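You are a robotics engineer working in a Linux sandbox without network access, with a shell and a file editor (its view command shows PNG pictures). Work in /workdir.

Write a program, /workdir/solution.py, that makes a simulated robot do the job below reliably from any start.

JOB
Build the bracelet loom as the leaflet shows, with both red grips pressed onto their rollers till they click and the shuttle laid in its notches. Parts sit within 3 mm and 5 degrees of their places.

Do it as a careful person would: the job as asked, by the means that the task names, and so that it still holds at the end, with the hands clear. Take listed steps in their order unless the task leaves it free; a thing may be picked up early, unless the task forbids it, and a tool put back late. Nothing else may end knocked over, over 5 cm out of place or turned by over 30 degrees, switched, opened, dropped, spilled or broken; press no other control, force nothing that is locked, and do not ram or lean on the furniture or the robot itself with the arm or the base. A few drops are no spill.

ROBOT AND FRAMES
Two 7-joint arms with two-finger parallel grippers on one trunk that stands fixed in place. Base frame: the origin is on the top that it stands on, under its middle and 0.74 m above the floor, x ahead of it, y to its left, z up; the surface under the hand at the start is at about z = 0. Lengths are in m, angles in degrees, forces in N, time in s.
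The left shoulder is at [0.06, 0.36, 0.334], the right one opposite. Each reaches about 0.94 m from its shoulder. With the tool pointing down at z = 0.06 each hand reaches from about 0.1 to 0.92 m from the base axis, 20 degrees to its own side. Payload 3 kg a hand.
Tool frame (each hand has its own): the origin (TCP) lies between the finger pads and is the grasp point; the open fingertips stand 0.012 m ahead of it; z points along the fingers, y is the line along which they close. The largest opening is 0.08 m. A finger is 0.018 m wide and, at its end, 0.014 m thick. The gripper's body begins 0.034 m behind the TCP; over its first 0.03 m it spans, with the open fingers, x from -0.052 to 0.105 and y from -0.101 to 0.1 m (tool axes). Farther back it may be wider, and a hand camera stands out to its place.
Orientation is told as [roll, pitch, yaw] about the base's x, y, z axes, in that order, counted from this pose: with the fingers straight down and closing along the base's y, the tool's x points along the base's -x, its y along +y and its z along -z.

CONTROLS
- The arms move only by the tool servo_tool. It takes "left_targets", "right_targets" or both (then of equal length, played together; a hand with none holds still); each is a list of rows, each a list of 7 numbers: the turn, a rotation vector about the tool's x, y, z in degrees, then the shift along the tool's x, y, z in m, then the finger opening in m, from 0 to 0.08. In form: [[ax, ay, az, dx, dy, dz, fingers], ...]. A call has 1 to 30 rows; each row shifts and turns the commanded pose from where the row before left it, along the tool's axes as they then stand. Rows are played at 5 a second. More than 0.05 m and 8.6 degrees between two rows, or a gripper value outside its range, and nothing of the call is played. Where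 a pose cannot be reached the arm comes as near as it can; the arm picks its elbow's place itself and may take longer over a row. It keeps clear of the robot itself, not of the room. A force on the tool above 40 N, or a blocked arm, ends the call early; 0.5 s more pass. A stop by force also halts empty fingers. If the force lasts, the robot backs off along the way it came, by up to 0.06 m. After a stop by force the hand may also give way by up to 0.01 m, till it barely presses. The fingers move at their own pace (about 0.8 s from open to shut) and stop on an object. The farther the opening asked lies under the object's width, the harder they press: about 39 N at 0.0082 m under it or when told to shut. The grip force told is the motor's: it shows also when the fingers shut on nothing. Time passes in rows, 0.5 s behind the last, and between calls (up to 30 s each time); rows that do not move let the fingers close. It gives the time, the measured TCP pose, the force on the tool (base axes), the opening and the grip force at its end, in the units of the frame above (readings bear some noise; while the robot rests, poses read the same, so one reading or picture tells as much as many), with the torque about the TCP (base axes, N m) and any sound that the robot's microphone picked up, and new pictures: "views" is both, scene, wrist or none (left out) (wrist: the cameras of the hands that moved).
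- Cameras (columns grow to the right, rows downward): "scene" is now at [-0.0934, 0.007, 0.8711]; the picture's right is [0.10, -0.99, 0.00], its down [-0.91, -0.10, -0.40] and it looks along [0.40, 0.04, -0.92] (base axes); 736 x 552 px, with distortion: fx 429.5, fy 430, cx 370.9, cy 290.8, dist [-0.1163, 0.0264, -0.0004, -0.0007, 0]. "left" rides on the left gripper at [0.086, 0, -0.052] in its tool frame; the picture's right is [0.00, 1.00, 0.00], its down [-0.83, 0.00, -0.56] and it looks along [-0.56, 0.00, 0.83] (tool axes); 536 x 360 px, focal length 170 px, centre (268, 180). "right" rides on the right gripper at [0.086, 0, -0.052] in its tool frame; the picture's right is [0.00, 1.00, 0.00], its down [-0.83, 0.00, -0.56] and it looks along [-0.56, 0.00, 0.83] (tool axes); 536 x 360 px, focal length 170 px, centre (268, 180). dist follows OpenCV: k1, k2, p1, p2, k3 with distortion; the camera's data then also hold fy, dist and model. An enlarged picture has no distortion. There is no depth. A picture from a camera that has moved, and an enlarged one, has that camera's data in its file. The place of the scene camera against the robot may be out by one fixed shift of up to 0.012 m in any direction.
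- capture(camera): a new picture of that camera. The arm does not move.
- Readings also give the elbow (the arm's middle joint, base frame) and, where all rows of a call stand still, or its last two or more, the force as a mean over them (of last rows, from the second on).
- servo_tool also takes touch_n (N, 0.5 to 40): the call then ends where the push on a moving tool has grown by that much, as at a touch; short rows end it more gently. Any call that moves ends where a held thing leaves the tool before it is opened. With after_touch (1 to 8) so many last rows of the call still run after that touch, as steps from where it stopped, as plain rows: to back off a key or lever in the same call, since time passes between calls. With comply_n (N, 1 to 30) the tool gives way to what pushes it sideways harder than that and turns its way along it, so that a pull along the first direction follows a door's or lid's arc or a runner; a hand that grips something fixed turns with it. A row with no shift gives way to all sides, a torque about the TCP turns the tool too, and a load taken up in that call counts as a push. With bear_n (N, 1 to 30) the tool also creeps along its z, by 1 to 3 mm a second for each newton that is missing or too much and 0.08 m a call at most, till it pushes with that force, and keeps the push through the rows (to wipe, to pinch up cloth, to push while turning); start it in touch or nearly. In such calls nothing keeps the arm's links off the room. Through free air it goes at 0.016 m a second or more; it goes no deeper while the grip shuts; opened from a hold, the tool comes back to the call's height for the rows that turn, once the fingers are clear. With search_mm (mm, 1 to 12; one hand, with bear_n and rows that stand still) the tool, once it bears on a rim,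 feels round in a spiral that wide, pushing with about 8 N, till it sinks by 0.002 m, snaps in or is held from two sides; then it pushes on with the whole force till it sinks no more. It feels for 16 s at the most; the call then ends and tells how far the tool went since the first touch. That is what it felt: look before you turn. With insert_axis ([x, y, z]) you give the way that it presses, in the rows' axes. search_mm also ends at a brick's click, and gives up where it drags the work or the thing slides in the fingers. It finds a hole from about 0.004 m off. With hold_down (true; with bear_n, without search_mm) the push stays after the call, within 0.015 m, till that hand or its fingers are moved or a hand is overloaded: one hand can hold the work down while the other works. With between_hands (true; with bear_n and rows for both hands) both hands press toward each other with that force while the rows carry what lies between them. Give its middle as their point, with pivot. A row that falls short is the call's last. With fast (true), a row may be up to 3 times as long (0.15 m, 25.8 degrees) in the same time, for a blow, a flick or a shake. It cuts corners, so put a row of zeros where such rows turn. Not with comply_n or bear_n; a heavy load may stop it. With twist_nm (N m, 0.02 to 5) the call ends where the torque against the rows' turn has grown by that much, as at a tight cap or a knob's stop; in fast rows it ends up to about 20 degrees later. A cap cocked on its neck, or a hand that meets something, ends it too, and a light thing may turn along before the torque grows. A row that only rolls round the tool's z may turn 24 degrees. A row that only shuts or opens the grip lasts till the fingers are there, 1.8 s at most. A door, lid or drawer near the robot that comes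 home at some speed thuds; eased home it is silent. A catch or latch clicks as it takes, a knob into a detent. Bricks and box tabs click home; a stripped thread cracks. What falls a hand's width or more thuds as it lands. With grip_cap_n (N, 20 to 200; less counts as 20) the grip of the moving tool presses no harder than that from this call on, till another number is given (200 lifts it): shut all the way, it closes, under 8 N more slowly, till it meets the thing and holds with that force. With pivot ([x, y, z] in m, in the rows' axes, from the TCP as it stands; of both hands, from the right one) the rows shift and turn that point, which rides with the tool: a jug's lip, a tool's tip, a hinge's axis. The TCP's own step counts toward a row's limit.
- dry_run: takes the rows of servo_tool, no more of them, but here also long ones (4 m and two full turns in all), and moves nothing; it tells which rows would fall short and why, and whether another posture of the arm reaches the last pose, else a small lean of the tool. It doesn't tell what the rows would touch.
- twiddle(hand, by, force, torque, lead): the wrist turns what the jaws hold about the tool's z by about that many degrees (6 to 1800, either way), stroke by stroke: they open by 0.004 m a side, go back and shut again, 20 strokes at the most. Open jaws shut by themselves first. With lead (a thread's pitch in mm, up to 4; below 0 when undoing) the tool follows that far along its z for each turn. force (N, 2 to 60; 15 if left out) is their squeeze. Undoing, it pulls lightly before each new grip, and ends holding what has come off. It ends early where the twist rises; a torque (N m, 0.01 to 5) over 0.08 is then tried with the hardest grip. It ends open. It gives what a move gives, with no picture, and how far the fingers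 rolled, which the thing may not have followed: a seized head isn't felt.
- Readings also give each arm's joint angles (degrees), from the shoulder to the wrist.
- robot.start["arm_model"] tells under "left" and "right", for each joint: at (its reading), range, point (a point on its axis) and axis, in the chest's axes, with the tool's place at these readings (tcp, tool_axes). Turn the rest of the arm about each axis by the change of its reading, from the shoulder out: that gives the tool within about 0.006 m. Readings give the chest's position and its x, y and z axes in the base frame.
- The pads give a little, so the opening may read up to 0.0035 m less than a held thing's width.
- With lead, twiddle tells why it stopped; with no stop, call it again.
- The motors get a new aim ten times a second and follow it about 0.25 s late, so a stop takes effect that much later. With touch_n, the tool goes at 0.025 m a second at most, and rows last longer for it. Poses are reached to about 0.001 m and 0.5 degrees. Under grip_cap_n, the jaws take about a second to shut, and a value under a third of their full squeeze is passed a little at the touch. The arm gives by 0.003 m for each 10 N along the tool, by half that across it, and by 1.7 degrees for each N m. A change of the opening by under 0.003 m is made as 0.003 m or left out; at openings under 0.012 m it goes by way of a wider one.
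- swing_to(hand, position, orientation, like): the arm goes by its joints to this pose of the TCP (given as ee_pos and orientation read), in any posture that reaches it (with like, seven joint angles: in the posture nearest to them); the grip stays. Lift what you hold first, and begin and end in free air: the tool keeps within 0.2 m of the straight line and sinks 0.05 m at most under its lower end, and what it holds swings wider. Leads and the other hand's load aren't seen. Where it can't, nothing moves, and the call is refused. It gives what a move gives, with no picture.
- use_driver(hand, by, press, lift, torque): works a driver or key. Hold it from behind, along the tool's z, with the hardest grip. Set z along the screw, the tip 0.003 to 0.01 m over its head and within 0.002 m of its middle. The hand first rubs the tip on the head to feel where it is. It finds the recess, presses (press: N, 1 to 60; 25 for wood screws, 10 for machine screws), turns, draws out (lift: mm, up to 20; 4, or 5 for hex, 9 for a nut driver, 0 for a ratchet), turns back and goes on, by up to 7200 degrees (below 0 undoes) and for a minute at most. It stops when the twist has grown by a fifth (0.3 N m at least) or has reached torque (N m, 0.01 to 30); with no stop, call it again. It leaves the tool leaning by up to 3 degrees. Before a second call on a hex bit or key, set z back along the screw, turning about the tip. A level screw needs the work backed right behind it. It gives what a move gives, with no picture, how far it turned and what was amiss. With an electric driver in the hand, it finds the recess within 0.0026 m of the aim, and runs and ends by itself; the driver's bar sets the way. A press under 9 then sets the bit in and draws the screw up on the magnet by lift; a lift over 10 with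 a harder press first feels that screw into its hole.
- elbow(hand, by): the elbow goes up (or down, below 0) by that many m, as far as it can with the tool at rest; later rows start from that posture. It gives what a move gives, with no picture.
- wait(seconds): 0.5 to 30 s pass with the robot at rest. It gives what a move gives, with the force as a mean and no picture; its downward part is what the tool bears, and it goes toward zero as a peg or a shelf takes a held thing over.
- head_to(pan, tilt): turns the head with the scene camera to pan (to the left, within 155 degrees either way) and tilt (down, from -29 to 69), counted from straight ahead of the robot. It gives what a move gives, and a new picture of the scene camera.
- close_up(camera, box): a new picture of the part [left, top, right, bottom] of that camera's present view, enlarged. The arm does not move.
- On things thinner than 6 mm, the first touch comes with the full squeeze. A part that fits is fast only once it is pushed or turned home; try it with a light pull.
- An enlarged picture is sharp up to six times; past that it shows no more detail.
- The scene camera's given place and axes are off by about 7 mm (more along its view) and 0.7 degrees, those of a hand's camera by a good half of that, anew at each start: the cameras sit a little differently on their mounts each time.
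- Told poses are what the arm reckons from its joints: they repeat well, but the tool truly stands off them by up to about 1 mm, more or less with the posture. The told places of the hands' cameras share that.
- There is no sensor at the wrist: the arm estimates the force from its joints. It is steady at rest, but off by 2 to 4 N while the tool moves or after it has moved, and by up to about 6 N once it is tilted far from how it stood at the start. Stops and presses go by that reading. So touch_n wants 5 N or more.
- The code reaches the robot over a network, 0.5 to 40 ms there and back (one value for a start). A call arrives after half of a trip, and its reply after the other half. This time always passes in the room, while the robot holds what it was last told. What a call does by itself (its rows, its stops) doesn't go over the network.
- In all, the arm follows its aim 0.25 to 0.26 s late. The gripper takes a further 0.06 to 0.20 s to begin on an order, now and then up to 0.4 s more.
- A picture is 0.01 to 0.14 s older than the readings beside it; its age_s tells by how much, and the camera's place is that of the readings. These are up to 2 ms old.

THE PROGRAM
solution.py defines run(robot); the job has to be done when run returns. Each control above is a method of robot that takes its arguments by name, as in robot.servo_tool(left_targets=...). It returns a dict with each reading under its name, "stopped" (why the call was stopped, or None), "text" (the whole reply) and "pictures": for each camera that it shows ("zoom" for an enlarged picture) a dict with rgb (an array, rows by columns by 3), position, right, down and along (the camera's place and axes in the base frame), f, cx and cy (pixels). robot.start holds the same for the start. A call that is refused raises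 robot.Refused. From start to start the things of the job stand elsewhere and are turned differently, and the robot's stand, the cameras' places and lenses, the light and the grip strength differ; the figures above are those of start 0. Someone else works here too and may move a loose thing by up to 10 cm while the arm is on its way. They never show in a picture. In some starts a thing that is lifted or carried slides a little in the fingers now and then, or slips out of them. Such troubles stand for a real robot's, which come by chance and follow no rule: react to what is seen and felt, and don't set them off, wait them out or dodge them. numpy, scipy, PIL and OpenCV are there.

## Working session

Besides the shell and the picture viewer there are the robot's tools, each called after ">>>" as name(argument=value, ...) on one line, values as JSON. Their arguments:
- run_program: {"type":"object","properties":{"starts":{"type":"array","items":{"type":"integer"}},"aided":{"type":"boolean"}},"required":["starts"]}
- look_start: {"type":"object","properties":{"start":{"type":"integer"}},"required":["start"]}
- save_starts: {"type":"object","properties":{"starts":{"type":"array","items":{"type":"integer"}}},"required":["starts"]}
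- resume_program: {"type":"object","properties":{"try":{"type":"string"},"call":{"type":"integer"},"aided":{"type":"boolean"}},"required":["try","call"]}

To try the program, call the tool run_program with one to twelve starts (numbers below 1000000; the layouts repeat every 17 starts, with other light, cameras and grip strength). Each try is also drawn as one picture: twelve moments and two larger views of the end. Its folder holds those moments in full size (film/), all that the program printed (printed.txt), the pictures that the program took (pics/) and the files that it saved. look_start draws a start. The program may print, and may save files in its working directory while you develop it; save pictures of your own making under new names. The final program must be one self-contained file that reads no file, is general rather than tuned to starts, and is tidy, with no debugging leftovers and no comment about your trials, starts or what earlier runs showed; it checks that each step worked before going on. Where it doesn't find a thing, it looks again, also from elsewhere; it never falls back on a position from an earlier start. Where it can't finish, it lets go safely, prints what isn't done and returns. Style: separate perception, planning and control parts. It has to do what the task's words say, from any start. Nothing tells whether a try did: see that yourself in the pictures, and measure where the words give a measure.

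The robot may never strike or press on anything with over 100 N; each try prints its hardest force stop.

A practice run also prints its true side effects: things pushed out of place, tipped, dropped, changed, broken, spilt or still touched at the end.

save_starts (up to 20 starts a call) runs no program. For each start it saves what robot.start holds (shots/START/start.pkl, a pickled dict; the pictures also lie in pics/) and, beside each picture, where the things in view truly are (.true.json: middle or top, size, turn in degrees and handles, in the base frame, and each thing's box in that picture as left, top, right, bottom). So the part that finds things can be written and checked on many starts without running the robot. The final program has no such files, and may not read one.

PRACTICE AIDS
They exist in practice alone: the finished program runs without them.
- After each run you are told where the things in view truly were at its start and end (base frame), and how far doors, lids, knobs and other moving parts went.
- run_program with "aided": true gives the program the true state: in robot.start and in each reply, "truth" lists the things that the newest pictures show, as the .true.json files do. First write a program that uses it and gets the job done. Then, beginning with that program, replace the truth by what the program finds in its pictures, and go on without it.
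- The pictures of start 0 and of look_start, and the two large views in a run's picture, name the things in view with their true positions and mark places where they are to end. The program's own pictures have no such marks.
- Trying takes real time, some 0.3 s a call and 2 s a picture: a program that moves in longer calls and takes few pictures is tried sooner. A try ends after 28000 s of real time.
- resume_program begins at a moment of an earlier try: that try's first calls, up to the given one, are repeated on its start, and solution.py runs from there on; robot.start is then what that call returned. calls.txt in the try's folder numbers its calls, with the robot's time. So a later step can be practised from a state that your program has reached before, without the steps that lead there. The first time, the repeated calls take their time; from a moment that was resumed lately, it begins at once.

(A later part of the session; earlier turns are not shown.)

```bash
cd /workdir && cat dev/p4_control.py
```

```text
# ======================================================================================
# Control
# ======================================================================================

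# The length of a row in free air, and how near to its seat a part has to sink.
STRIDE, HOME = 0.03, 1.8 * MM
# Forces in newtons: what counts as a touch, and the most that a grip is pressed with.
TOUCH, FIRMEST = 7, 30
# Agreements between a model and the pictures.
CERTAIN, CONVINCING, LIKELY = 0.7, 0.45, 0.33
# Where to look for what is not found: places on the table, and pans and tilts of the head.
SEARCH_PLACES = ((0.3, -0.5), (0.15, -0.15), (0.42, -0.2), (0.15, 0.15), (0.42, 0.2), (0.3, 0.5))
HEAD_TURNS = ((0, 65), (15, 60), (-15, 60))


class Rig:
    """The robot's controls in terms of poses, with its latest readings."""

    def __init__(self, robot):
        self.robot, self.reading = robot, robot.start
        self.aims = {hand: self.tool(hand) for hand in HANDS}
        self.clicks = 0
        self.finger_aims = {hand: min(WIDEST, self.opening(hand)) for hand in HANDS}

    def tool(self, hand):
        rotation = Rotation.from_euler("xyz", self.reading[f"{hand}_orientation"], degrees=True)
        return make_pose(rotation.as_matrix(), self.reading[f"{hand}_ee_pos"]) @ FINGERS_DOWN

    def joints(self, hand):
        return np.array(self.reading[f"{hand}_joint angles"])

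    def opening(self, hand):
        return self.reading[f"{hand}_finger_gap"]

    def force(self, hand):
        return np.array(self.reading[f"{hand}_force"])

    def downward(self, hand):
        """Straight down, in a tool's axes."""
        return (-self.aims[hand][2, :3]).tolist()

    def state(self):
        return RobotState(*({hand: read(hand) for hand in HANDS}
                            for read in (self.joints, self.tool, self.opening)))

    def _call(self, control, **arguments):
        try:
            reply = getattr(self.robot, control)(**arguments)
        except self.robot.Refused as refusal:
            raise Setback(f"{control} was refused: {refusal}") from refusal
        if "left_ee_pos" in reply:
            self.reading = reply
        self.clicks += any(word in str(reply.get("heard")) for word in ("snap", "click"))
        return reply

    def picture(self, camera, window=None):
        if window is None:
            return self._call("capture", camera=camera)["pictures"][camera]
        return self._call("close_up", camera=camera, box=window)["pictures"]["zoom"]

    def turn_head(self, pan, tilt):
        return self._call("head_to", pan=pan, tilt=tilt)["pictures"]["scene"]

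    def rest(self):
        self._call("wait", seconds=0.5)

    def _rows(self, hand, poses):
        twists = [to_twist(inverse(a) @ b) for a, b in zip([self.aims[hand], *poses], poses)]
        return [np.r_[np.degrees(twist[3:]), twist[:3], self.finger_aims[hand]].tolist()
                for twist in twists]

    def _steps(self, hand, poses, stride):
        steps = []
        for start, end in itertools.pairwise([self.aims[hand], *poses]):
            distance, angle = separation(start, end)
            count = 1 + int(max(distance / stride, angle / 7))
            steps += [between(start, end, (k + 1) / count) for k in range(count)]
        return steps

    def play(self, hand, *poses, stride=STRIDE, **options):
        """Moves a tool in straight lines through poses; returns why it stopped early, if it did."""
        steps = self._steps(hand, poses, stride)
        for first in range(0, len(steps), 30):
            rows = {f"{hand}_targets": self._rows(hand, steps[first:first + 30])}
            stopped = self._call("servo_tool", **rows, **options)["stopped"]
            strayed = separation(self.tool(hand), steps[first:first + 30][-1])[0] > 0.012
            if stopped or strayed or "bear_n" in options:
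                self.aims[hand] = self.tool(hand)
            else:
                self.aims[hand] = steps[first:first + 30][-1]
            if stopped or strayed and "bear_n" not in options:
                return stopped or "out of reach"
        return None

    def move_by(self, hand, offset, **options):
        """Shifts a tool in a straight line; returns why it stopped early, if it did."""
        return self.play(hand, moved(self.aims[hand], offset), **options)

    def nudge(self, offsets, count=1):
        """Shifts both tools at once in a number of rows and lets them come to rest."""
        rows = {}
        for hand, offset in offsets.items():
            shares = ramp(np.arange(1, count + 3), 0, count)
            steps = [moved(self.aims[hand], offset * share) for share in shares]
            rows[f"{hand}_targets"], self.aims[hand] = self._rows(hand, steps), steps[-1]
        stopped = self._call("servo_tool", **rows)["stopped"]
        if stopped:
            self.aims = self.state().tools
        return stopped

    def glide(self, hand, *poses, **options):
        """Moves through free air."""
        stopped = self.play(hand, *poses, **options)
        if stopped:
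            raise Snag(f"the {hand} hand was stopped: {stopped}")

    def settle(self, hand, pose):
        """Brings a tool to rest at a pose in free air, as exactly as the joints allow."""
        self.glide(hand, pose, pose, pose)
        for _ in range(2):
            distance, angle = separation(self.tool(hand), pose)
            if distance < 1.0 * MM and angle < 0.6:
                break
            self.aims[hand] = between(self.aims[hand], self.tool(hand), 0.6)
            self.glide(hand, pose, pose)

    def fingers(self, hand, opening):
        """Opens or shuts the fingers and waits until they stand still."""
        if opening == self.finger_aims[hand]:
            return
        self.finger_aims[hand] = opening
        for _ in range(3):
            before = self.opening(hand)
            self.play(hand, self.aims[hand], self.aims[hand])
            if min(abs(self.opening(hand) - width) for width in (before, opening)) < 0.5 * MM:
                return

    def swing(self, hand, joints):
        """Turns the joints evenly to a posture; if that is refused, leads the tool the same way."""
        tool = tool_at(hand, joints)
        angles = Rotation.from_matrix((tool @ FINGERS_DOWN)[:3, :3]).as_euler("xyz", degrees=True)
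        try:
            reply = self._call("swing_to", hand=hand, position=tool[:3, 3].tolist(),
                               orientation=angles.tolist(), like=joints.tolist())
        except Setback:
            count = int(np.abs(joints - self.joints(hand)).max() / 6) + 3
            way = np.linspace(self.joints(hand), joints, count)[1:]
            self.glide(hand, *(tool_at(hand, step) for step in way))
            return
        self.aims[hand] = self.tool(hand) if reply["stopped"] else tool
        if reply["stopped"]:
            raise Snag(f"the {hand} arm was stopped: {reply['stopped']}")


class Arms:
    """Moves the arms about without touching anything."""

    def __init__(self, rig, world):
        self.rig, self.world = rig, world

    def room(self, hand, other_joints, *without):
        """The room of an arm while the other one, with what it holds, is in a posture."""
        world, other = self.world, OTHER[hand]
        things = [(body.shape, body.pose({other: tool_at(other, other_joints)}))
                  for body in world.bodies(world.held(hand), *without)]
        return Room(hand, things, other_joints, self.rig.opening(other))

    def rooms(self, *without):
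        """The room of each arm while the other one is parked."""
        return rooms_among(self.world.solids(*without), self.world.snags)

    def _way(self, hand, start, goal, others, effort):
        """Postures that lead to a goal, given where the other arm is and where it will be."""
        opening, part = self.rig.opening(hand), self.world.held(hand)
        if np.abs(start - goal).max() < (8 if goal is PARKED else 0.5):
            return []
        load = [(part.shape, self.world.in_hand(hand))] if part else []
        room, planned = (self.room(hand, joints) for joints in others)
        if room.arm_gap(goal, opening, load) < min(planned.arm_gap(goal, opening, load), 7 * MM):
            return None
        return room.path(start, goal, opening, load, effort)

    def _swings(self, goals):
        """Swings that bring the arms to their goals one by one; or None.

        Either arm may go first, and the other one may be raised to let it pass.
        """
        orders = list(itertools.permutations(goals.items()))
        orders += [((second[0], RAISED), first, second) for first, second in orders]
        for effort, order in itertools.product((1, 2, 3), orders):
            joints, swings = dict(self.rig.state().joints), []
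            for hand, goal in order:
                others = joints[OTHER[hand]], goals[OTHER[hand]]
                way = self._way(hand, joints[hand], goal, others, effort)
                if way is None:
                    break
                joints[hand] = goal
                swings += [(hand, stop) for stop in way]
            else:
                return swings
        return None

    def _try_travel(self, goals):
        """Swings toward the goals; False if an arm is out of its planned posture at a stopover."""
        swings = self._swings(goals)
        if swings is None and any(joints is not PARKED for joints in goals.values()):
            self.park()
            swings = self._swings(goals)
        if swings is None:
            raise Snag("the arms have no clear way")
        for hand, joints in swings:
            self.rig.swing(hand, joints)
            if joints is not goals[hand] and np.abs(self.rig.joints(hand) - joints).max() > 10:
                log("OFF POSTURE", hand, (self.rig.joints(hand) - joints).round())
                return False
        return True

    def travel(self, goals):
        """Brings one arm or both to their postures."""
        if not any(self._try_travel(goals) for _ in range(4)):
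            raise Snag("the arms do not keep to their way")

    def send(self, hand, joints):
        """Brings one arm to a posture, with the other one out of its way."""
        self.travel({OTHER[hand]: PARKED, hand: joints})

    def park(self):
        self.travel({hand: PARKED for hand in HANDS})

    def rise(self, hand, height, **options):
        tool = self.rig.aims[hand]
        if tool[2, 3] < height:
            self.rig.move_by(hand, (height - tool[2, 3]) * UP, **options)


class Lookout:
    """Takes pictures and keeps the world up to date with them."""

    def __init__(self, rig, arms, world):
        self.rig, self.arms, self.world = rig, arms, world
        self.pictures = dict(rig.reading["pictures"])
        self.casts, self.head_turns = {}, itertools.cycle(HEAD_TURNS)
        self.mounts = {camera: Correction() for camera in self.pictures}

    def view(self, camera, points=None):
        """A new picture, enlarged round some points if they are given."""
        window, state, mount = None, self.rig.state(), self.mounts[camera]
        if points is not None:
            pose = told_pose(self.pictures[camera], camera, state) @ mount.local
            window = window_round(self.pictures[camera], apply(inverse(pose), points))
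        picture = self.rig.picture(camera, window)
        if camera not in self.casts:
            self.casts[camera] = table_chroma(picture["rgb"])
        return View(picture, camera, mount, self.casts[camera], state)

    def views_of(self, points, asides, hands=HANDS):
        """Pictures of some points from each hand's camera, from one side for each aside."""
        views = []
        for hand in hands:
            for joints in plan_looks(self.arms.rooms()[hand], points.mean(axis=0), asides):
                if not self.world.held(hand):
                    self.arms.send(hand, joints)
                    self.rig.rest()
                    views.append(self.view(hand, points))
        return views

    def turn_head(self):
        """Gives the scene camera another view of the table."""
        self.pictures["scene"], self.casts = self.rig.turn_head(*next(self.head_turns)), {}

    def calibrate(self):
        """Finds the base, and from its edges how each camera sits on its mount."""
        world, scene = self.world, self.view("scene")
        for mount in self.mounts.values():
            mount.local = IDENTITY
        hits = ColourSearch(scene, BASE, []).candidates()
        if not hits:
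            raise Setback("the base is not in view")
        world.furniture = [find_leaflet(scene), Body(UNSURVEYED, IDENTITY)]
        base = Body(BASE.shape, hits[0][1])
        around = padded(BASE.shape, base.local, 0.035)
        views = self.views_of(around, (-0.12, 0.12, 0))
        self.arms.park()
        spreads = {base: RIGHT_ON_TABLE, **{self.mounts[h]: HAND_MOUNT for h in HANDS}}
        fit(views, [base], spreads, reaches=(30 * MM, *COARSE, *FINE[:2]))
        fit(views, [base], {**spreads, **{view.play: ARM_PLAY for view in views}})
        scene = self.view("scene", around)
        slack = int(0.045 * scene.scale(around[0]))
        _, seen = ColourSearch(scene, BASE, []).slide(base.local, slack)
        scene.mount.local = inverse(scene.told) @ moved(scene.pose(), (base.local - seen)[:3, 3])
        fit([scene], [base], {scene.mount: SCENE_MOUNT})
        scores = [agreement([view], [base]) for view in views + [scene]]
        log("cal", np.array(scores), tw(base.local), {c: tw(m.local) for c, m in self.mounts.items()})
        if len(views) < 4 or min(scores) < CONVINCING:
            raise Setback("the cameras do not agree on the base")
        world.base, world.furniture = base, [find_leaflet(self.view("scene"))]

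    def anchor_scene_camera(self):
        """Trues the scene camera on the outermost parts, as the hands' cameras have them."""
        world, anchors = self.world, [self.world.base]
        self.take_stock()
        for hand, outermost in zip(HANDS, (max, min)) if world.loose() else ():
            part = outermost(world.loose(), key=lambda part: part.local[1, 3])
            if self.views_of(padded(part.shape, part.local, 0.02), (0,), [hand]):
                self.confirm(part, hand)
                anchors.append(part)
        self.arms.park()
        views = [self.view("scene", padded(body.shape, body.local, 0.02)) for body in anchors]
        spreads = {self.mounts["scene"]: SCENE_MOUNT} | dict.fromkeys(anchors, (0.3,) * 6)
        fit(views, anchors, spreads, world.bodies(), COARSE[1:] + FINE)
        log("anchored", tw(self.mounts["scene"].local), agreement(views, anchors, world.bodies()))

    def find_loom(self):
        """Makes sure of where the loom stands; returns a view of it."""
        world, known = self.world, self.world.base.local

        def trial(pose, reaches):
            view, world.base.local = self.view("scene", padded(BASE.shape, pose, 0.06)), pose
            return world.fit_loom([view], reaches), world.base.local, view
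< truncated lines 322-486 >
...    raise

    def _close_on(self, hand, tool, width):
        """Goes the last stretch to a tool pose and shuts the fingers on something of a width."""
        rig = self.rig
        if not rig.play(hand, tool, touch_n=TOUCH):
            rig.settle(hand, tool)
        elif separation(rig.tool(hand), tool)[0] > 1.5 * MM:
            raise Snag(f"the {hand} hand touched something on its way in")
        miss = to_twist(inverse(tool) @ rig.tool(hand)) * (1, 0, 1, 0, 1, 0)
        rig.fingers(hand, 0)
        if abs(rig.opening(hand) + MM - width) > 3.5 * MM:
            raise Snag(f"the {hand} fingers did not close on the part")
        return tool @ from_twist(miss)

    def _release(self, hand, station):
        rig = self.rig
        rig.fingers(hand, station.opening)
        way_up = [station.lane.above(rig.aims[hand], height) for height in (0.014, HOVER)]
        rig.glide(hand, *way_up, stride=0.015)

    def take(self, part, hold):
        """Looks at a loose part from above, grips it and lifts it."""
        rig, hand, grasp, lane = self.rig, hold.hand, hold.grasp, hold.station.lane
        with self._working_at({hand: hold.station}):
            rig.fingers(hand, hold.station.opening)
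            self.arms.send(hand, hold.station.hover_joints)
            rig.rest()
            for height in (0.035, 0.033):
                self.eyes.confirm(part, hand)
                distance, angle = separation(part.local @ grasp.pose, hold.station.tool)
                if distance > 7 * MM or angle > 7:
                    raise Setback(f"the {part.kind.name} has been moved")
                rig.settle(hand, lane.above(part.local @ grasp.pose, height))
            tool = self._close_on(hand, part.local @ grasp.pose, grasp.width)
            aim = rig.aims[hand]
            if rig.play(hand, lane.above(aim, 0.02), touch_n=2 * TOUCH):
                rig.play(hand, aim, touch_n=TOUCH)
                raise Snag(f"the {part.kind.name} does not come along")
            self.world.grab(hand, part, inverse(tool) @ part.local, grasp.width)
            rig.glide(hand, lane.above(aim, HOVER), stride=0.012)

    def drag(self, part, plan):
        """Bears on a part with shut fingertips and draws it along; it has to be found again."""
        rig, hand, start = self.rig, plan.hand, moved(plan.station.tool, -plan.stroke)
        with self._working_at({hand: plan.station}):
            rig.fingers(hand, 0)
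            self.arms.send(hand, plan.station.hover_joints)
            rig.glide(hand, moved(start, 0.02 * UP))
            self.world.forget(part)
            rig.play(hand, moved(start, -0.012 * UP), stride=2 * MM, touch_n=TOUCH)
            rig.move_by(hand, plan.stroke, stride=4 * MM, bear_n=TOUCH,
                        insert_axis=rig.downward(hand), touch_n=3 * TOUCH)
            rig.glide(hand, moved(rig.aims[hand], HOVER * UP), stride=0.015)

    def put_down(self, hand, station, pose):
        """Lays the held part on the table at a pose."""
        rig = self.rig
        with self._working_at({hand: station}):
            self.arms.send(hand, station.hover_joints)
            rig.rest()
            self.eyes.measure_hold(hand)
            part = self.world.held(hand)
            tool = self._tool_for(hand, pose, station)
            rig.glide(hand, station.lane.above(tool, 0.015))
            rig.settle(hand, moved(tool, 0.008 * UP))
            rig.move_by(hand, -0.016 * UP, stride=MM, touch_n=TOUCH)
            log("put", tw(inverse(tool) @ rig.tool(hand)))
            self.world.lay(part, pose)
            self._release(hand, station)

    def let_go(self, hand):
        """Lays whatever a hand holds on a free spot of the table, by touch alone."""
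        rig, part = self.rig, self.world.held(hand)
        joints = plan_let_go(self.arms.rooms()[hand], part.shape.radius)
        if joints is None:
            raise Setback(f"there is no room to put the {part.kind.name} down")
        self.arms.send(hand, joints)
        rig.move_by(hand, -rig.aims[hand][2, 3] * UP, stride=3 * MM, touch_n=TOUCH)
        self.world.forget(part)
        rig.fingers(hand, WIDEST)
        rig.glide(hand, moved(rig.aims[hand], HOVER * UP), stride=0.015)

    def hand_over(self, giver, plan):
        """Passes the held part to the other hand; the giver only lets go once that has it."""
        rig, world, taker, part = self.rig, self.world, OTHER[giver], self.world.held(giver)
        planned = world.in_hand(giver) @ plan.grasp.pose
        rig.fingers(taker, min(WIDEST, plan.grasp.width + HANDOVER_SPARE))
        self.arms.travel(plan.postures)
        rig.rest()
        seen = self.eyes.measure_hold(giver)
        if not seen or separation(planned, world.in_hand(giver) @ plan.grasp.pose)[0] > 4 * MM:
            raise Setback(f"the {part.kind.name} has slid in the fingers")
        pose, leaver = part.pose(rig.state().tools), taker
        try:
            tool = self._close_on(taker, pose @ plan.grasp.pose, plan.grasp.width)
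            world.grab(taker, part, inverse(tool) @ pose, plan.grasp.width)
            leaver = giver
        finally:
            if rig.finger_aims[leaver] == 0:
                rig.fingers(leaver, min(WIDEST, rig.opening(leaver) + HANDOVER_SPARE))
            rig.play(leaver, rig.aims[leaver] @ shift(z=-HANDOVER_STROKE), stride=0.012)

    def _tool_for(self, hand, pose, station):
        """The tool pose that puts the held part at a pose, if that is near the planned one."""
        in_hand, kind = self.world.in_hand(hand), self.world.held(hand).kind
        tool = nearest_twin(kind, pose, station.tool @ in_hand) @ inverse(in_hand)
        distance, angle = separation(tool, station.tool)
        if distance > 7 * MM or angle > 4:
            raise Setback(f"the {kind.name} has slid in the fingers or its place has moved")
        return tool

    def _watcher(self, hand, seat, station):
        """A posture in which the other hand's camera watches the work, else the parked one."""
        loom = self.world.base.local
        rooms = [self.arms.room(OTHER[hand], joints, self.world.held(hand))
                 for joints in (station.joints, station.hover_joints)]
        outside = -seat.depth * seat.way_in(loom)
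        points = apply(loom @ seat.pose, seat.kind.shape.probes) + outside
        joints = plan_watch(rooms, points, moved(station.tool, outside))
        return PARKED if joints is None else joints

    def _poise(self, hand, seat, station, watch):
        """Lines the held part up just outside its seat; returns the tool's pose once it is in."""
        rig, world, part = self.rig, self.world, self.world.held(hand)
        for clearance in (0.012, 0.003, 0.002):
            poses = world.base.local @ seat.pose, part.pose(rig.state().tools)
            points = np.vstack([padded(part.shape, pose, 0.03) for pose in poses])
            if not self.eyes.measure_hold(hand, watch.measure(points)):
                raise Setback(f"the {part.kind.name} is not seen in the hand")
            tool = self._tool_for(hand, world.base.local @ seat.pose, station)
            outside = moved(tool, -(seat.depth + clearance) * seat.way_in(world.base.local))
            if separation(rig.aims[hand], outside)[0] > 5 * MM:
                rig.glide(hand, outside, touch_n=1.5 * TOUCH)
            rig.settle(hand, outside)
        return tool

    def _feel_in(self, hand, tool):
        """Lowers the held part until it bears, feeling for the way in; True if it got home."""
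        rig = self.rig

        def left():
            return rig.tool(hand)[2, 3] - tool[2, 3]

        for _ in range(3):
            before = left()
            rig.move_by(hand, -(before + 3.5 * MM) * UP, stride=2 * MM, touch_n=TOUCH)
            log("felt", round(left() * 1000, 2), tw(inverse(tool) @ rig.tool(hand)))
            if left() > HOME and not self.is_empty(hand):
                rig.play(hand, rig.aims[hand], rig.aims[hand], bear_n=10, search_mm=3,
                         insert_axis=rig.downward(hand))
                log("searched", round(left() * 1000, 2), tw(inverse(tool) @ rig.tool(hand)))
            if left() < HOME or left() > before - MM or self.is_empty(hand):
                break
        return left() < HOME

    def _centre(self, hand, tool, along):
        """Takes back how far a held part has drifted in a direction in which its seat is open."""
        rig = self.rig
        drift = (rig.tool(hand) - tool)[:3, 3] @ along
        if abs(drift) > 1.2 * MM:
            log("CENTRE", round(drift * 1000, 1))
            eased = moved(rig.aims[hand], 2 * MM * UP)
            rig.play(hand, eased, moved(eased, -drift * along), stride=MM, touch_n=TOUCH)
            rig.move_by(hand, -5 * MM * UP, stride=MM, touch_n=TOUCH)

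    def _slip_on(self, hand, seat, watch):
        """Slides a held grip onto its axle; True if it went on rather than shoved the loom."""
        rig, world = self.rig, self.world
        direction = seat.way_in(world.base.local)
        around = padded(GRIP.shape, world.base.local @ seat.pose, 0.05)

        def left():
            return (world.base.local @ seat.pose - world.held(hand).pose(rig.state().tools))[:3, 3]

        for force in (TOUCH, 1.5 * TOUCH):
            stroke = left() @ direction - 1.5 * MM
            rig.move_by(hand, stroke * direction, stride=2 * MM, touch_n=force)
            watch.measure(around)
            log("slipped", -left() @ world.base.local[:3, :3] * 1000)
            if not seat.depth / 2 < np.linalg.norm(left()) < seat.depth - 2.5 * MM:
                break
        return np.linalg.norm(left()) < seat.depth / 2

    def insert(self, hand, seat, station):
        """Puts the held part into a seat, lets go of it and checks that it sits there."""
        rig, world, part = self.rig, self.world, self.world.held(hand)
        watcher, is_in = self._watcher(hand, seat, station), False
        watch = LoomWatch(self.eyes, [hand] if watcher is PARKED else [hand, OTHER[hand]])
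        with self._working_at({hand: station}):
            rig.fingers(OTHER[hand], WIDEST)
            self.arms.travel({hand: station.hover_joints, OTHER[hand]: watcher})
            rig.rest()
            tool = self._poise(hand, seat, station, watch)
            outside = moved(rig.aims[hand], -0.01 * seat.way_in(world.base.local))
            try:
                is_in = (self._slip_on(hand, seat, watch) if seat.kind is GRIP
                         else self._feel_in(hand, tool))
            finally:
                if not is_in:
                    rig.play(hand, outside, touch_n=2 * TOUCH)
            if not is_in:
                raise Snag(f"the {seat.name} does not go in")
        if seat.kind is SHUTTLE:
            self._centre(hand, tool, (world.base.local @ seat.pose)[:3, 0])
        world.lay(part, world.base.local @ seat.pose)
        self._release(hand, station)
        rig.rest()
        self.eyes.inspect(part, watch.measure(padded(part.shape, part.pose(), 0.03)))

    def squeeze(self, grip, plan):
        """Presses a grip home with one hand while the other bears against the axle's far end."""
        rig, world, loom, ready = self.rig, self.world, self.world.base.local, {}
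        roller = padded(ROLLER.shape, loom @ grip.seat.pose @ inverse(GRIP_ON_ROLLER), 0.05)
        with self._working_at(plan.stations):
            for hand in HANDS:
                rig.fingers(hand, 0)
            self.arms.travel({hand: plan.stations[hand].hover_joints for hand in HANDS})
            rig.rest()
            for hand, station in plan.stations.items():
                LoomWatch(self.eyes, [hand, OTHER[hand]]).measure(roller)
                ready[hand] = world.base.local @ inverse(loom) @ station.tool
            for hand in HANDS:
                rig.glide(hand, moved(ready[hand], 0.05 * UP), ready[hand], touch_n=TOUCH)
                rig.settle(hand, ready[hand])
            heard, force = self._press_together(ready, plan.directions)
            # A grip that clicked before it was lost from sight and found again cannot click twice.
            grip.clicked = heard or (force > FIRMEST and grip.seat in world.clicked_seats)
            rig.nudge({hand: HOVER * UP for hand in HANDS}, 5)
            world.lay(grip, world.base.local @ grip.seat.pose)
            if not grip.clicked:
                raise Snag(f"the {grip.seat.name} did not click")
            world.clicked_seats.add(grip.seat)

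    def _press_together(self, starts, directions):
        """Closes both hands in evenly until there is a click, and draws them back.

        Returns whether the click came, and the force that was reached.
        """
        rig = self.rig
        clicks, aims, stride = rig.clicks, dict(rig.aims), STAND_OFF - MM
        for _ in range(25):
            gone = {hand: (rig.tool(hand) - starts[hand])[:3, 3] for hand in HANDS}
            closed = np.mean([gone[hand] @ directions[hand] for hand in HANDS])
            stopped = rig.nudge({hand: stride * direction + 0.5 * (closed * direction - gone[hand])
                                 for hand, direction in directions.items()})
            force, stride = -np.mean([rig.force(hand) @ directions[hand] for hand in HANDS]), MM
            log("squeeze", round(closed * 1000, 1), round(force, 1), [(gone[h] @ self.world.base.local[:3, :3] * 1000).round(1).tolist() for h in HANDS])
            if rig.clicks > clicks or stopped or force > FIRMEST:
                break
        rig.nudge({hand: (aims[hand] - rig.aims[hand])[:3, 3] + closed * direction
                   for hand, direction in directions.items()}, 5)
        rig.nudge({hand: (aims[hand] - rig.aims[hand])[:3, 3] for hand in HANDS}, 3)
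        return rig.clicks > clicks, float(force)

    def slide_loom(self, side, route, end):
        """Takes the loom by a side and slides it over the table to a pose."""
        rig, world, hold = self.rig, self.world, route.first
        hand, held_at = hold.hand, side.local @ hold.grasp.pose
        with self._working_at({hand: hold.station}):
            rig.fingers(hand, hold.station.opening)
            self.arms.send(hand, hold.station.hover_joints)
            rig.rest()
            LoomWatch(self.eyes, [hand]).measure()
            rig.glide(hand, moved(world.base.local @ held_at, 0.04 * UP))
            self._close_on(hand, world.base.local @ held_at, hold.grasp.width)
            start, before = levelled(world.base.local), rig.tool(hand)
            steps = [moved(between(start, end, share) @ inverse(start) @ rig.aims[hand], MM * UP)
                     for share in np.linspace(0, 1, 25)]
            stopped = rig.play(hand, *steps, touch_n=3 * TOUCH)
            rig.move_by(hand, -4 * MM * UP, stride=MM, touch_n=TOUCH)
            world.base.local = levelled(rig.tool(hand) @ inverse(before) @ start)
            self._release(hand, route.place)
            if stopped:
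                raise Snag("the loom does not slide")
```

```bash
cd /workdir && cat dev/p5_job.py
```

```text
# ======================================================================================
# The job
# ======================================================================================

# How many steps in a row may bring the loom no further, and how often it may be slid.
PATIENCE, MOST_SLIDES = 12, 4
# How far the loom may stand from where it is planned to stand.
ASTRAY = 0.015


class Builder:
    """Works through the leaflet, always doing what is due by what it last saw."""

    def __init__(self, robot):
        self.rig, self.world = Rig(robot), World()
        self.arms = Arms(self.rig, self.world)
        self.eyes = Lookout(self.rig, self.arms, self.world)
        self.hands = Hands(self.rig, self.arms, self.eyes, self.world)
        self.has_bearings, self.is_second_try = False, False
        self.site, self.slides = None, 0

    def get_bearings(self):
        """Finds the base, trues the cameras and finds the parts."""
        if not self.world.base:
            for hand in HANDS:
                self.arms.rise(hand, 0.36)
            self.arms.park()
            self.eyes.calibrate()
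        self.eyes.anchor_scene_camera()
        self.eyes.take_stock()
        self.has_bearings = True

    def cramped_seats(self):
        """The seats that need the most room, those of rollers and grips, unless they are done."""
        done = [part.seat for part in self.world.seated() if not part.awaits_click()]
        return [seat for seat in seats_of(ROLLER) + seats_of(GRIP) if seat not in done]

    def best_site(self, start):
        """Where to slide the loom from a pose, with the cost of bringing the grips there."""
        world = self.world
        small = [part for part in world.loose() if not part.kind.rest]
        things = world.solids(world.base, *world.seated(), *small, *world.loose(SIDE))
        small_solids = [(part.shape, part.local) for part in small]
        site = plan_site(things, small_solids, start, self.cramped_seats())
        for grip, seat in zip(world.loose(GRIP), seats_of(GRIP)):
            rooms = rooms_among(things + loom_solids(site.end, seats_before(seat)))
            route = plan_route(rooms, all_holds(rooms, GRIP, grip.local), seat, site.end)
            site.cost += (route.cost if route else DEAD_END_COST) / 2
        log("site", round(site.cost, 1), tw(inverse(site.start) @ site.end))
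        return site

    def choose_site(self):
        """Plans the site unless the loom stands as planned; a bare base works either way round."""
        base, site = self.world.base, self.site
        planned = (site.start, site.end) if site else ()
        if all(displacement(BASE.shape, base.local, pose) > 2 * ASTRAY for pose in planned):
            twins = [IDENTITY] if self.world.seated() else BASE.twins
            self.site = cheapest(self.best_site(base.local @ twin) for twin in twins)
            base.local = self.site.start

    def set_aside(self, rooms, kind, holds):
        """A route to a free spot from which a part is easily brought to its seat later on."""
        seat, site = seats_of(kind)[0], self.site.end
        loom = loom_solids(site, seats_before(seat))
        onward = all_holds(rooms_among(loom), kind, site @ seat.pose, seat.entry(site))
        return plan_staging(rooms, kind, holds, onward, loom)

    def deliver(self, hand, seats):
        """Brings the part in a hand a step nearer to one of the seats, or else sets it aside."""
        world, rooms, kind = self.world, self.arms.rooms(), self.world.held(hand).kind
        holds = [Hold(hand, world.grasp(hand), None, 0)] if self.eyes.measure_hold(hand) else []
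        route = cheapest(plan_route(rooms, holds, seat, world.base.local)
                         for seat in seats if seat.kind is kind)
        route = route or self.set_aside(rooms, kind, holds)
        log("deliver", kind.name, hand, route and (round(float(route.cost), 1), "lean", round(lean(route.place.tool)) if route.place else None, "stage" * (route.stage is not None)))
        if not route:
            self.hands.let_go(hand)
        elif route.handover:
            self.hands.hand_over(hand, route.handover)
        elif route.stage is not None:
            self.hands.put_down(hand, route.place, route.stage)
        else:
            self.hands.insert(hand, route.seat, route.place)

    def draw_out(self, parts):
        """Draws a part that cannot be gripped into the open; not far, if a rest may come along."""
        for part in parts:
            lengths = (0.025, 0.04) if touches(part, self.world.rests) else (0.025, 0.05, 0.1)
            plan = plan_drag(self.arms.rooms(part), part.kind, part.local, lengths)
            if plan:
                log("===== drag", part.kind.name, plan.hand, round(plan.cost, 1), (plan.stroke * 1000).round())
                return self.hands.drag(part, plan)
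        raise Setback(f"the part that is due {'cannot be got at' if parts else 'is not found'}")

    def fit_next(self, seats, parts):
        """Takes the part that suits one of the seats best, bearing in mind what is then left."""
        world, kind, routes = self.world, seats[0].kind, {}
        for part in parts:
            rooms = self.arms.rooms(part)
            holds = all_holds(rooms, kind, part.local)
            for seat in seats:
                routes[part, seat] = plan_route(rooms, holds, seat, world.base.local)

        def cost_with_rest(pair):
            rest = [route.cost if route else 2 * DEAD_END_COST
                    for other, route in routes.items() if not set(other) & set(pair)]
            return routes[pair].cost + 0.9 * min(rest, default=0)

        if not any(routes.values()):
            return self.clear_away(*parts)
        part, seat = min((pair for pair in routes if routes[pair]), key=cost_with_rest)
        hold = routes[part, seat].first
        log("=====", seat.name, hold.hand, round(routes[part, seat].cost, 1), "lean", round(lean(hold.station.tool)))
        self.hands.take(part, hold)
        self.deliver(hold.hand, [seat])

    def awkward_part(self):
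        """A small part that would be hard to get at once the loom has grown beside it, or None."""
        world = self.world
        for part in (part for part in world.loose() if not part.kind.rest):
            seats = seats_of(part.kind)
            used = [other for seat in seats_before(seats[0]) for other in world.loose(seat.kind)]
            loom = loom_solids(self.site.end, seats_before(seats[-1]))
            now = taking_cost(world.solids(part), part.kind, part.local)
            later = taking_cost(world.solids(part, world.base, *used) + loom, part.kind, part.local)
            log("awkward", part.kind.name, round(now, 1), round(later, 1))
            if later > now + REGRASP_COST:
                return part
        return None

    def blockers(self, parts):
        """The loose neighbours without which one of some parts could be gripped, nearest first."""
        def is_blocked(part, *without):
            things = self.world.solids(part, *without)
            return taking_cost(things, part.kind, part.local) >= DEAD_END_COST

        for part in filter(is_blocked, parts):
            others = [other for other in self.world.loose() if other is not part]
            others.sort(key=lambda other: separation(other.local, part.local)[0])
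            for group in (others[:1], others[1:2], others[:2]):
                if not is_blocked(part, *group):
                    yield from group

    def clear_away(self, *parts):
        """Brings one of some parts out to a free spot; failing that, what is in its way."""
        for part in itertools.chain(parts, self.blockers(parts)):
            rooms = self.arms.rooms(part)
            holds = all_holds(rooms, part.kind, part.local)
            if holds:
                route = self.set_aside(rooms, part.kind, holds)
                hold = route.first if route else cheapest(holds)
                log("===== clear", part.kind.name, hold.hand, bool(route))
                self.hands.take(part, hold)
                return self.deliver(hold.hand, [])
        self.draw_out(parts)

    def slide_is_due(self):
        """True if the loom is off its site, has both sides to be taken by, and needs the room."""
        off_site = displacement(BASE.shape, self.world.base.local, self.site.end) > ASTRAY
        has_sides = len(self.world.seated(SIDE)) == 2
        return off_site and has_sides and any(self.cramped_seats()) and self.slides < MOST_SLIDES

    def slide_loom(self):
        """Slides the loom to its site, or first clears a part out of its way."""
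        world, end, options = self.world, self.site.end, []
        for part in world.loose():
            if not part.kind.rest and in_the_way([(part.shape, part.local)], world.base.local, end):
                return self.clear_away(part)
        rooms = self.arms.rooms(world.base, *world.seated())
        for side in world.seated(SIDE):
            route = plan_carry(rooms, SIDE, all_holds(rooms, SIDE, side.pose()), end @ side.local)
            options += [(route, side)] if route else []
        log("===== slide")
        self.slides += 1
        if options:
            route, side = min(options, key=lambda option: option[0].cost)
            self.hands.slide_loom(side, route, end)

    def press_home(self, grip):
        seat = self.world.base.local @ grip.seat.pose
        plan = plan_squeeze(self.arms.rooms(), grip.pose(), seat)
        if not plan:
            self.site = None
            raise Setback(f"the hands cannot get at the {grip.seat.name}")
        log("===== squeeze", grip.seat.name, round(plan.cost, 1))
        self.hands.squeeze(grip, plan)

    def check_all(self):
        """Looks the finished loom over from several sides."""
        world = self.world
        around = padded(BASE.shape, moved(world.base.local, 0.04 * UP), 0.04)
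        views = self.eyes.views_of(around, (0, 0))
        self.arms.park()
        for part in world.seated():
            self.eyes.inspect(part, views)

    def advance(self):
        """Does the next thing that is due; returns False when nothing is left."""
        world = self.world
        if not self.has_bearings:
            self.get_bearings()
        holders = [hand for hand in HANDS if world.held(hand)]
        # A held part gets a second try before it is carried up and away for a look round.
        self.is_second_try = bool(holders) and not self.is_second_try
        if not self.is_second_try:
            self.eyes.survey()
            self.choose_site()
        checkpoint(self)
        seats, fallen = world.due_seats(), world.fallen_on_loom()
        due = world.loose(seats[0].kind) if seats else []
        if holders:
            self.deliver(holders[0], seats)
        elif self.slide_is_due() and not fallen:
            self.slide_loom()
        elif world.unclicked():
            self.press_home(world.unclicked()[0])
        elif not seats:
            self.check_all()
            return False
        elif set(fallen) & set(due):
            self.fit_next(seats, set(fallen) & set(due))
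        elif fallen:
            self.clear_away(*fallen)
        elif not world.seated() and (part := self.awkward_part()):
            self.clear_away(part)
        else:
            self.fit_next(seats, uppermost(due))
        return True

    def recover(self):
        """Gets the hands clear after a setback; without the base, also looks from elsewhere."""
        rig, world = self.rig, self.world
        rig.rest()
        for hand in HANDS:
            if self.hands.is_empty(hand):
                if world.held(hand):
                    world.forget(world.held(hand))
            elif not world.held(hand) and rig.finger_aims[hand] == 0:
                rig.fingers(hand, min(WIDEST, rig.opening(hand) + 0.012))
            self.arms.rise(hand, 0.16, touch_n=2 * TOUCH)
        if not world.base:
            self.eyes.turn_head()

    def give_up(self):
        """Puts down what the hands hold, parks the arms and tells what is not done."""
        world = self.world
        for hand in filter(world.held, HANDS):
            with contextlib.suppress(Setback):
                self.hands.let_go(hand)
        with contextlib.suppress(Setback):
            self.arms.park()
        undone = [f"the {seat.name} is not fitted" for seat in world.open_seats()]
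        undone += [f"the {grip.seat.name} has not clicked" for grip in world.unclicked()]
        print("Not done:", "; ".join(undone) or "the finished loom could not be checked")

    def build(self):
        """Goes on until the loom is built or many steps in a row have brought it no further."""
        furthest, patience = 0, PATIENCE
        while patience:
            try:
                if not self.advance():
                    print("The loom is built.")
                    return
            except Exception as setback:  # Whatever has gone wrong, the hands must get clear.
                print(f"Setback: {setback}")
                log("SETBACK", setback, "" if isinstance(setback, Setback) else _tb.format_exc())
                with contextlib.suppress(Setback):
                    self.recover()
            done = sum(1 + part.clicked for part in self.world.seated())
            patience -= 1
            if done > furthest:
                furthest, patience, self.world.snags = done, PATIENCE, []
        self.give_up()


def run(robot):
    Builder(robot).build()
```

```bash
cd /workdir && sed -n 318,490p dev/p4_control.py
```

```text
        def trial(pose, reaches):
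            view, world.base.local = self.view("scene", padded(BASE.shape, pose, 0.06)), pose
            return world.fit_loom([view], reaches), world.base.local, view

        trials = [trial(known, FINE)]
        if trials[0][0] < CERTAIN:
            search = ColourSearch(self.view("scene"), BASE, world.loose())
            for _, pose in search.candidates(0.2)[:1]:
                trials += [trial(pose @ twin, COARSE + FINE) for twin in BASE.twins]
        score, pose, view = max(trials, key=lambda found: found[0] + 0.1 * (found is trials[0]))
        log("scene loom", [round(float(t[0]), 2) for t in trials], tw(inverse(known) @ pose))
        world.base.local = levelled(pose if score > CONVINCING else known)
        return view

    def inspect(self, part, views=()):
        """Checks that a part is in its seat, in doubt from more sides; if not, it is loose."""
        world, seat = self.world, part.seat
        score, pose = world.fit_seated(views, part) if views else (0, None)
        if views: log("INSPECT", seat.name, [v.camera for v in views], round(score, 2), tw(inverse(world.base.local @ seat.pose) @ pose))
        show(views, [part], world)
        if score < CONVINCING or not sits_in(seat, inverse(world.base.local) @ pose):
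            views = self.views_of(padded(part.shape, part.pose(), 0.04), (0, 0))
            self.arms.park()
            score, pose = world.fit_seated(views, part)
            log("EXAMINE", seat.name, round(score, 2), tw(inverse(world.base.local @ seat.pose) @ pose))
            show(views, [part], world)
        world.lay(part, pose)
        if score < CONVINCING:
            world.forget(part)
        if score < CONVINCING or not part.seat:
            raise Setback(f"the {seat.name} is not in its seat")

    def take_stock(self):
        """Finds the parts afresh, as they lie on the table or stand in their rests."""
        self.arms.park()
        world, overview = self.world, self.view("scene")
        world.parts, world.rests = [], []
        for kind in world.missing():
            others = world.bodies(*world.rests)
            for _, pose in ColourSearch(overview, kind, others).candidates()[:3]:
                close = self.view("scene", padded(kind.shape, pose, 0.02))
                score, pose = identify(close, kind, apply(pose, kind.shape.middle), 0.012, others)
                log("found", kind.name, round(score, 2), tw(pose))
                if score > CONVINCING:
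                    world.add(kind, pose)
                    break

    def hunt(self, overview):
        """Follows up the patches of a missing part's colour in a view, each from several sides."""
        world = self.world
        for kind in world.missing():
            mask = unexplained(overview, kind.colour, world.bodies())
            for pixel, _ in itertools.islice(patches(overview, mask, kind.shape.radius), 3):
                place = overview.on_plane(pixel, 0.03)
                around = place + (kind.shape.radius + 0.05) * UNIT_BALL
                views = self.views_of(around, (0, 0))
                self.arms.park()
                score, pose = locate([*views, self.view("scene", around)], kind, place, world)
                log("HUNTED", kind.name, len(views), round(score, 2), tw(pose), place, true_miss(self.rig, kind, pose))
                show(views, [Part(kind, pose)], world)
                if score > CONVINCING + 0.15 * (not views):
                    world.add(kind, pose)
                    break

    def search(self):
        """Looks over the table with the hands' cameras for as long as a part is missing."""
        for x, y in SEARCH_PLACES:
            for hand in (HANDS if y > 0 else HANDS[::-1]) if self.world.missing() else ():
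                looks = plan_looks(self.arms.rooms()[hand], np.array([x, y, 0]), (0,), 0.3)
                if looks and not self.world.held(hand):
                    self.arms.send(hand, looks[0])
                    self.rig.rest()
                    self.hunt(self.view(hand))
                    break

    def survey(self):
        """Brings the world up to date with the arms out of the way."""
        world = self.world
        self.arms.park()
        view = self.find_loom()
        for part in world.seated():
            if world.looks_disturbed(view, part):
                self.inspect(part)
        log("scene seats", *[round(float(part.last_agreement), 2) for part in self.world.seated()])
        overview = self.view("scene")
        for part in world.loose():
            others = world.bodies(part, *world.rests)
            if ColourSearch(overview, part.kind, others).is_gone(part.local):
                log("gone", part.kind.name)
                world.forget(part)
        self.hunt(overview)
        self.search()

    def confirm(self, part, hand):
        """Measures a loose part anew with a hand's camera."""
        world, kind = self.world, part.kind
        view = self.view(hand, padded(part.shape, part.local, 0.025))
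        score, pose = try_lying(view, kind, part.local, world.bodies(part))
        log("confirm", part.kind.name, round(score, 2), tw(inverse(part.local) @ pose))
        if score < CERTAIN:
            middle, others = apply(part.local, part.shape.middle), world.bodies(part, *world.rests)
            other_score, other_pose = identify(view, kind, middle, 0.02, others)
            log("identified", round(other_score, 2), tw(inverse(part.local) @ nearest_twin(kind, other_pose, part.local)))
            if other_score > score + 0.1:
                score, pose = other_score, nearest_twin(kind, other_pose, part.local)
        part.local = pose
        show([view], [part], world)
        if score < CONVINCING:
            world.forget(part)
            raise Setback(f"the {kind.name} is not where it was")

    def measure_hold(self, hand, views=None):
        """Measures how a part sits in a hand; False if the pictures do not show it there."""
        world, part, tools = self.world, self.world.held(hand), self.rig.state().tools
        views = views or [self.view(hand, padded(part.shape, part.pose(tools), 0.025))]
        score = world.fit_held(views, hand)
        show(views, [part, world.base, *world.seated()], world)
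        return score > LIKELY


class LoomWatch:
    """Measures the loom as a working hand's camera has it, helped by one that stands still."""

    def __init__(self, eyes, cameras):
        self.eyes, self.cameras, self.views = eyes, cameras, []

    def measure(self, points=None):
        """Fits the loom to new views of some points; returns the views."""
        world, known, trials = self.eyes.world, self.eyes.world.base.local, []
        views = [self.eyes.view(camera, points) for camera in self.cameras]
        for view, earlier in zip(views[1:], self.views[1:]):
            view.inherit_play(earlier)
        base, play = world.base, views[-1].play
        for reaches, handicap in ((FINE, 0), (COARSE + FINE, 0.1)):
            base.local, play.local = known, play.expected()
            trials.append((world.fit_loom(views, reaches) - handicap, base.local, play.local))
            log("loom", round(trials[-1][0], 2), "base", tw(inverse(levelled(known)) @ world.base.local), "play", tw(views[-1].play.local))
            if trials[-1][0] > CERTAIN:
                break
        score, base.local, play.local = best_of(trials)
        if score < LIKELY:
            base.local = known
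            raise Snag("the loom is not seen where it was")
        self.views = views
        return views


class Hands:
    """What the hands do with the parts."""

    def __init__(self, rig, arms, eyes, world):
        self.rig, self.arms, self.eyes, self.world = rig, arms, eyes, world
        self.last_setback = None

    def is_empty(self, hand):
        return self.rig.opening(hand) < 2.5 * MM

    @contextlib.contextmanager
    def _working_at(self, stations):
        """Blames the stations for a snag or a repeated setback, unless a part has slipped out."""
        try:
            yield
        except Setback as setback:
            is_repeated, self.last_setback = str(setback) == self.last_setback, str(setback)
            has_slipped = any(self.world.held(hand) and self.is_empty(hand) for hand in HANDS)
            if (isinstance(setback, Snag) or is_repeated) and not has_slipped:
                self.world.snags += [(hand, station.tool) for hand, station in stations.items()]
            raise

    def _close_on(self, hand, tool, width):
        """Goes the last stretch to a tool pose and shuts the fingers on something of a width."""
        rig = self.rig
```

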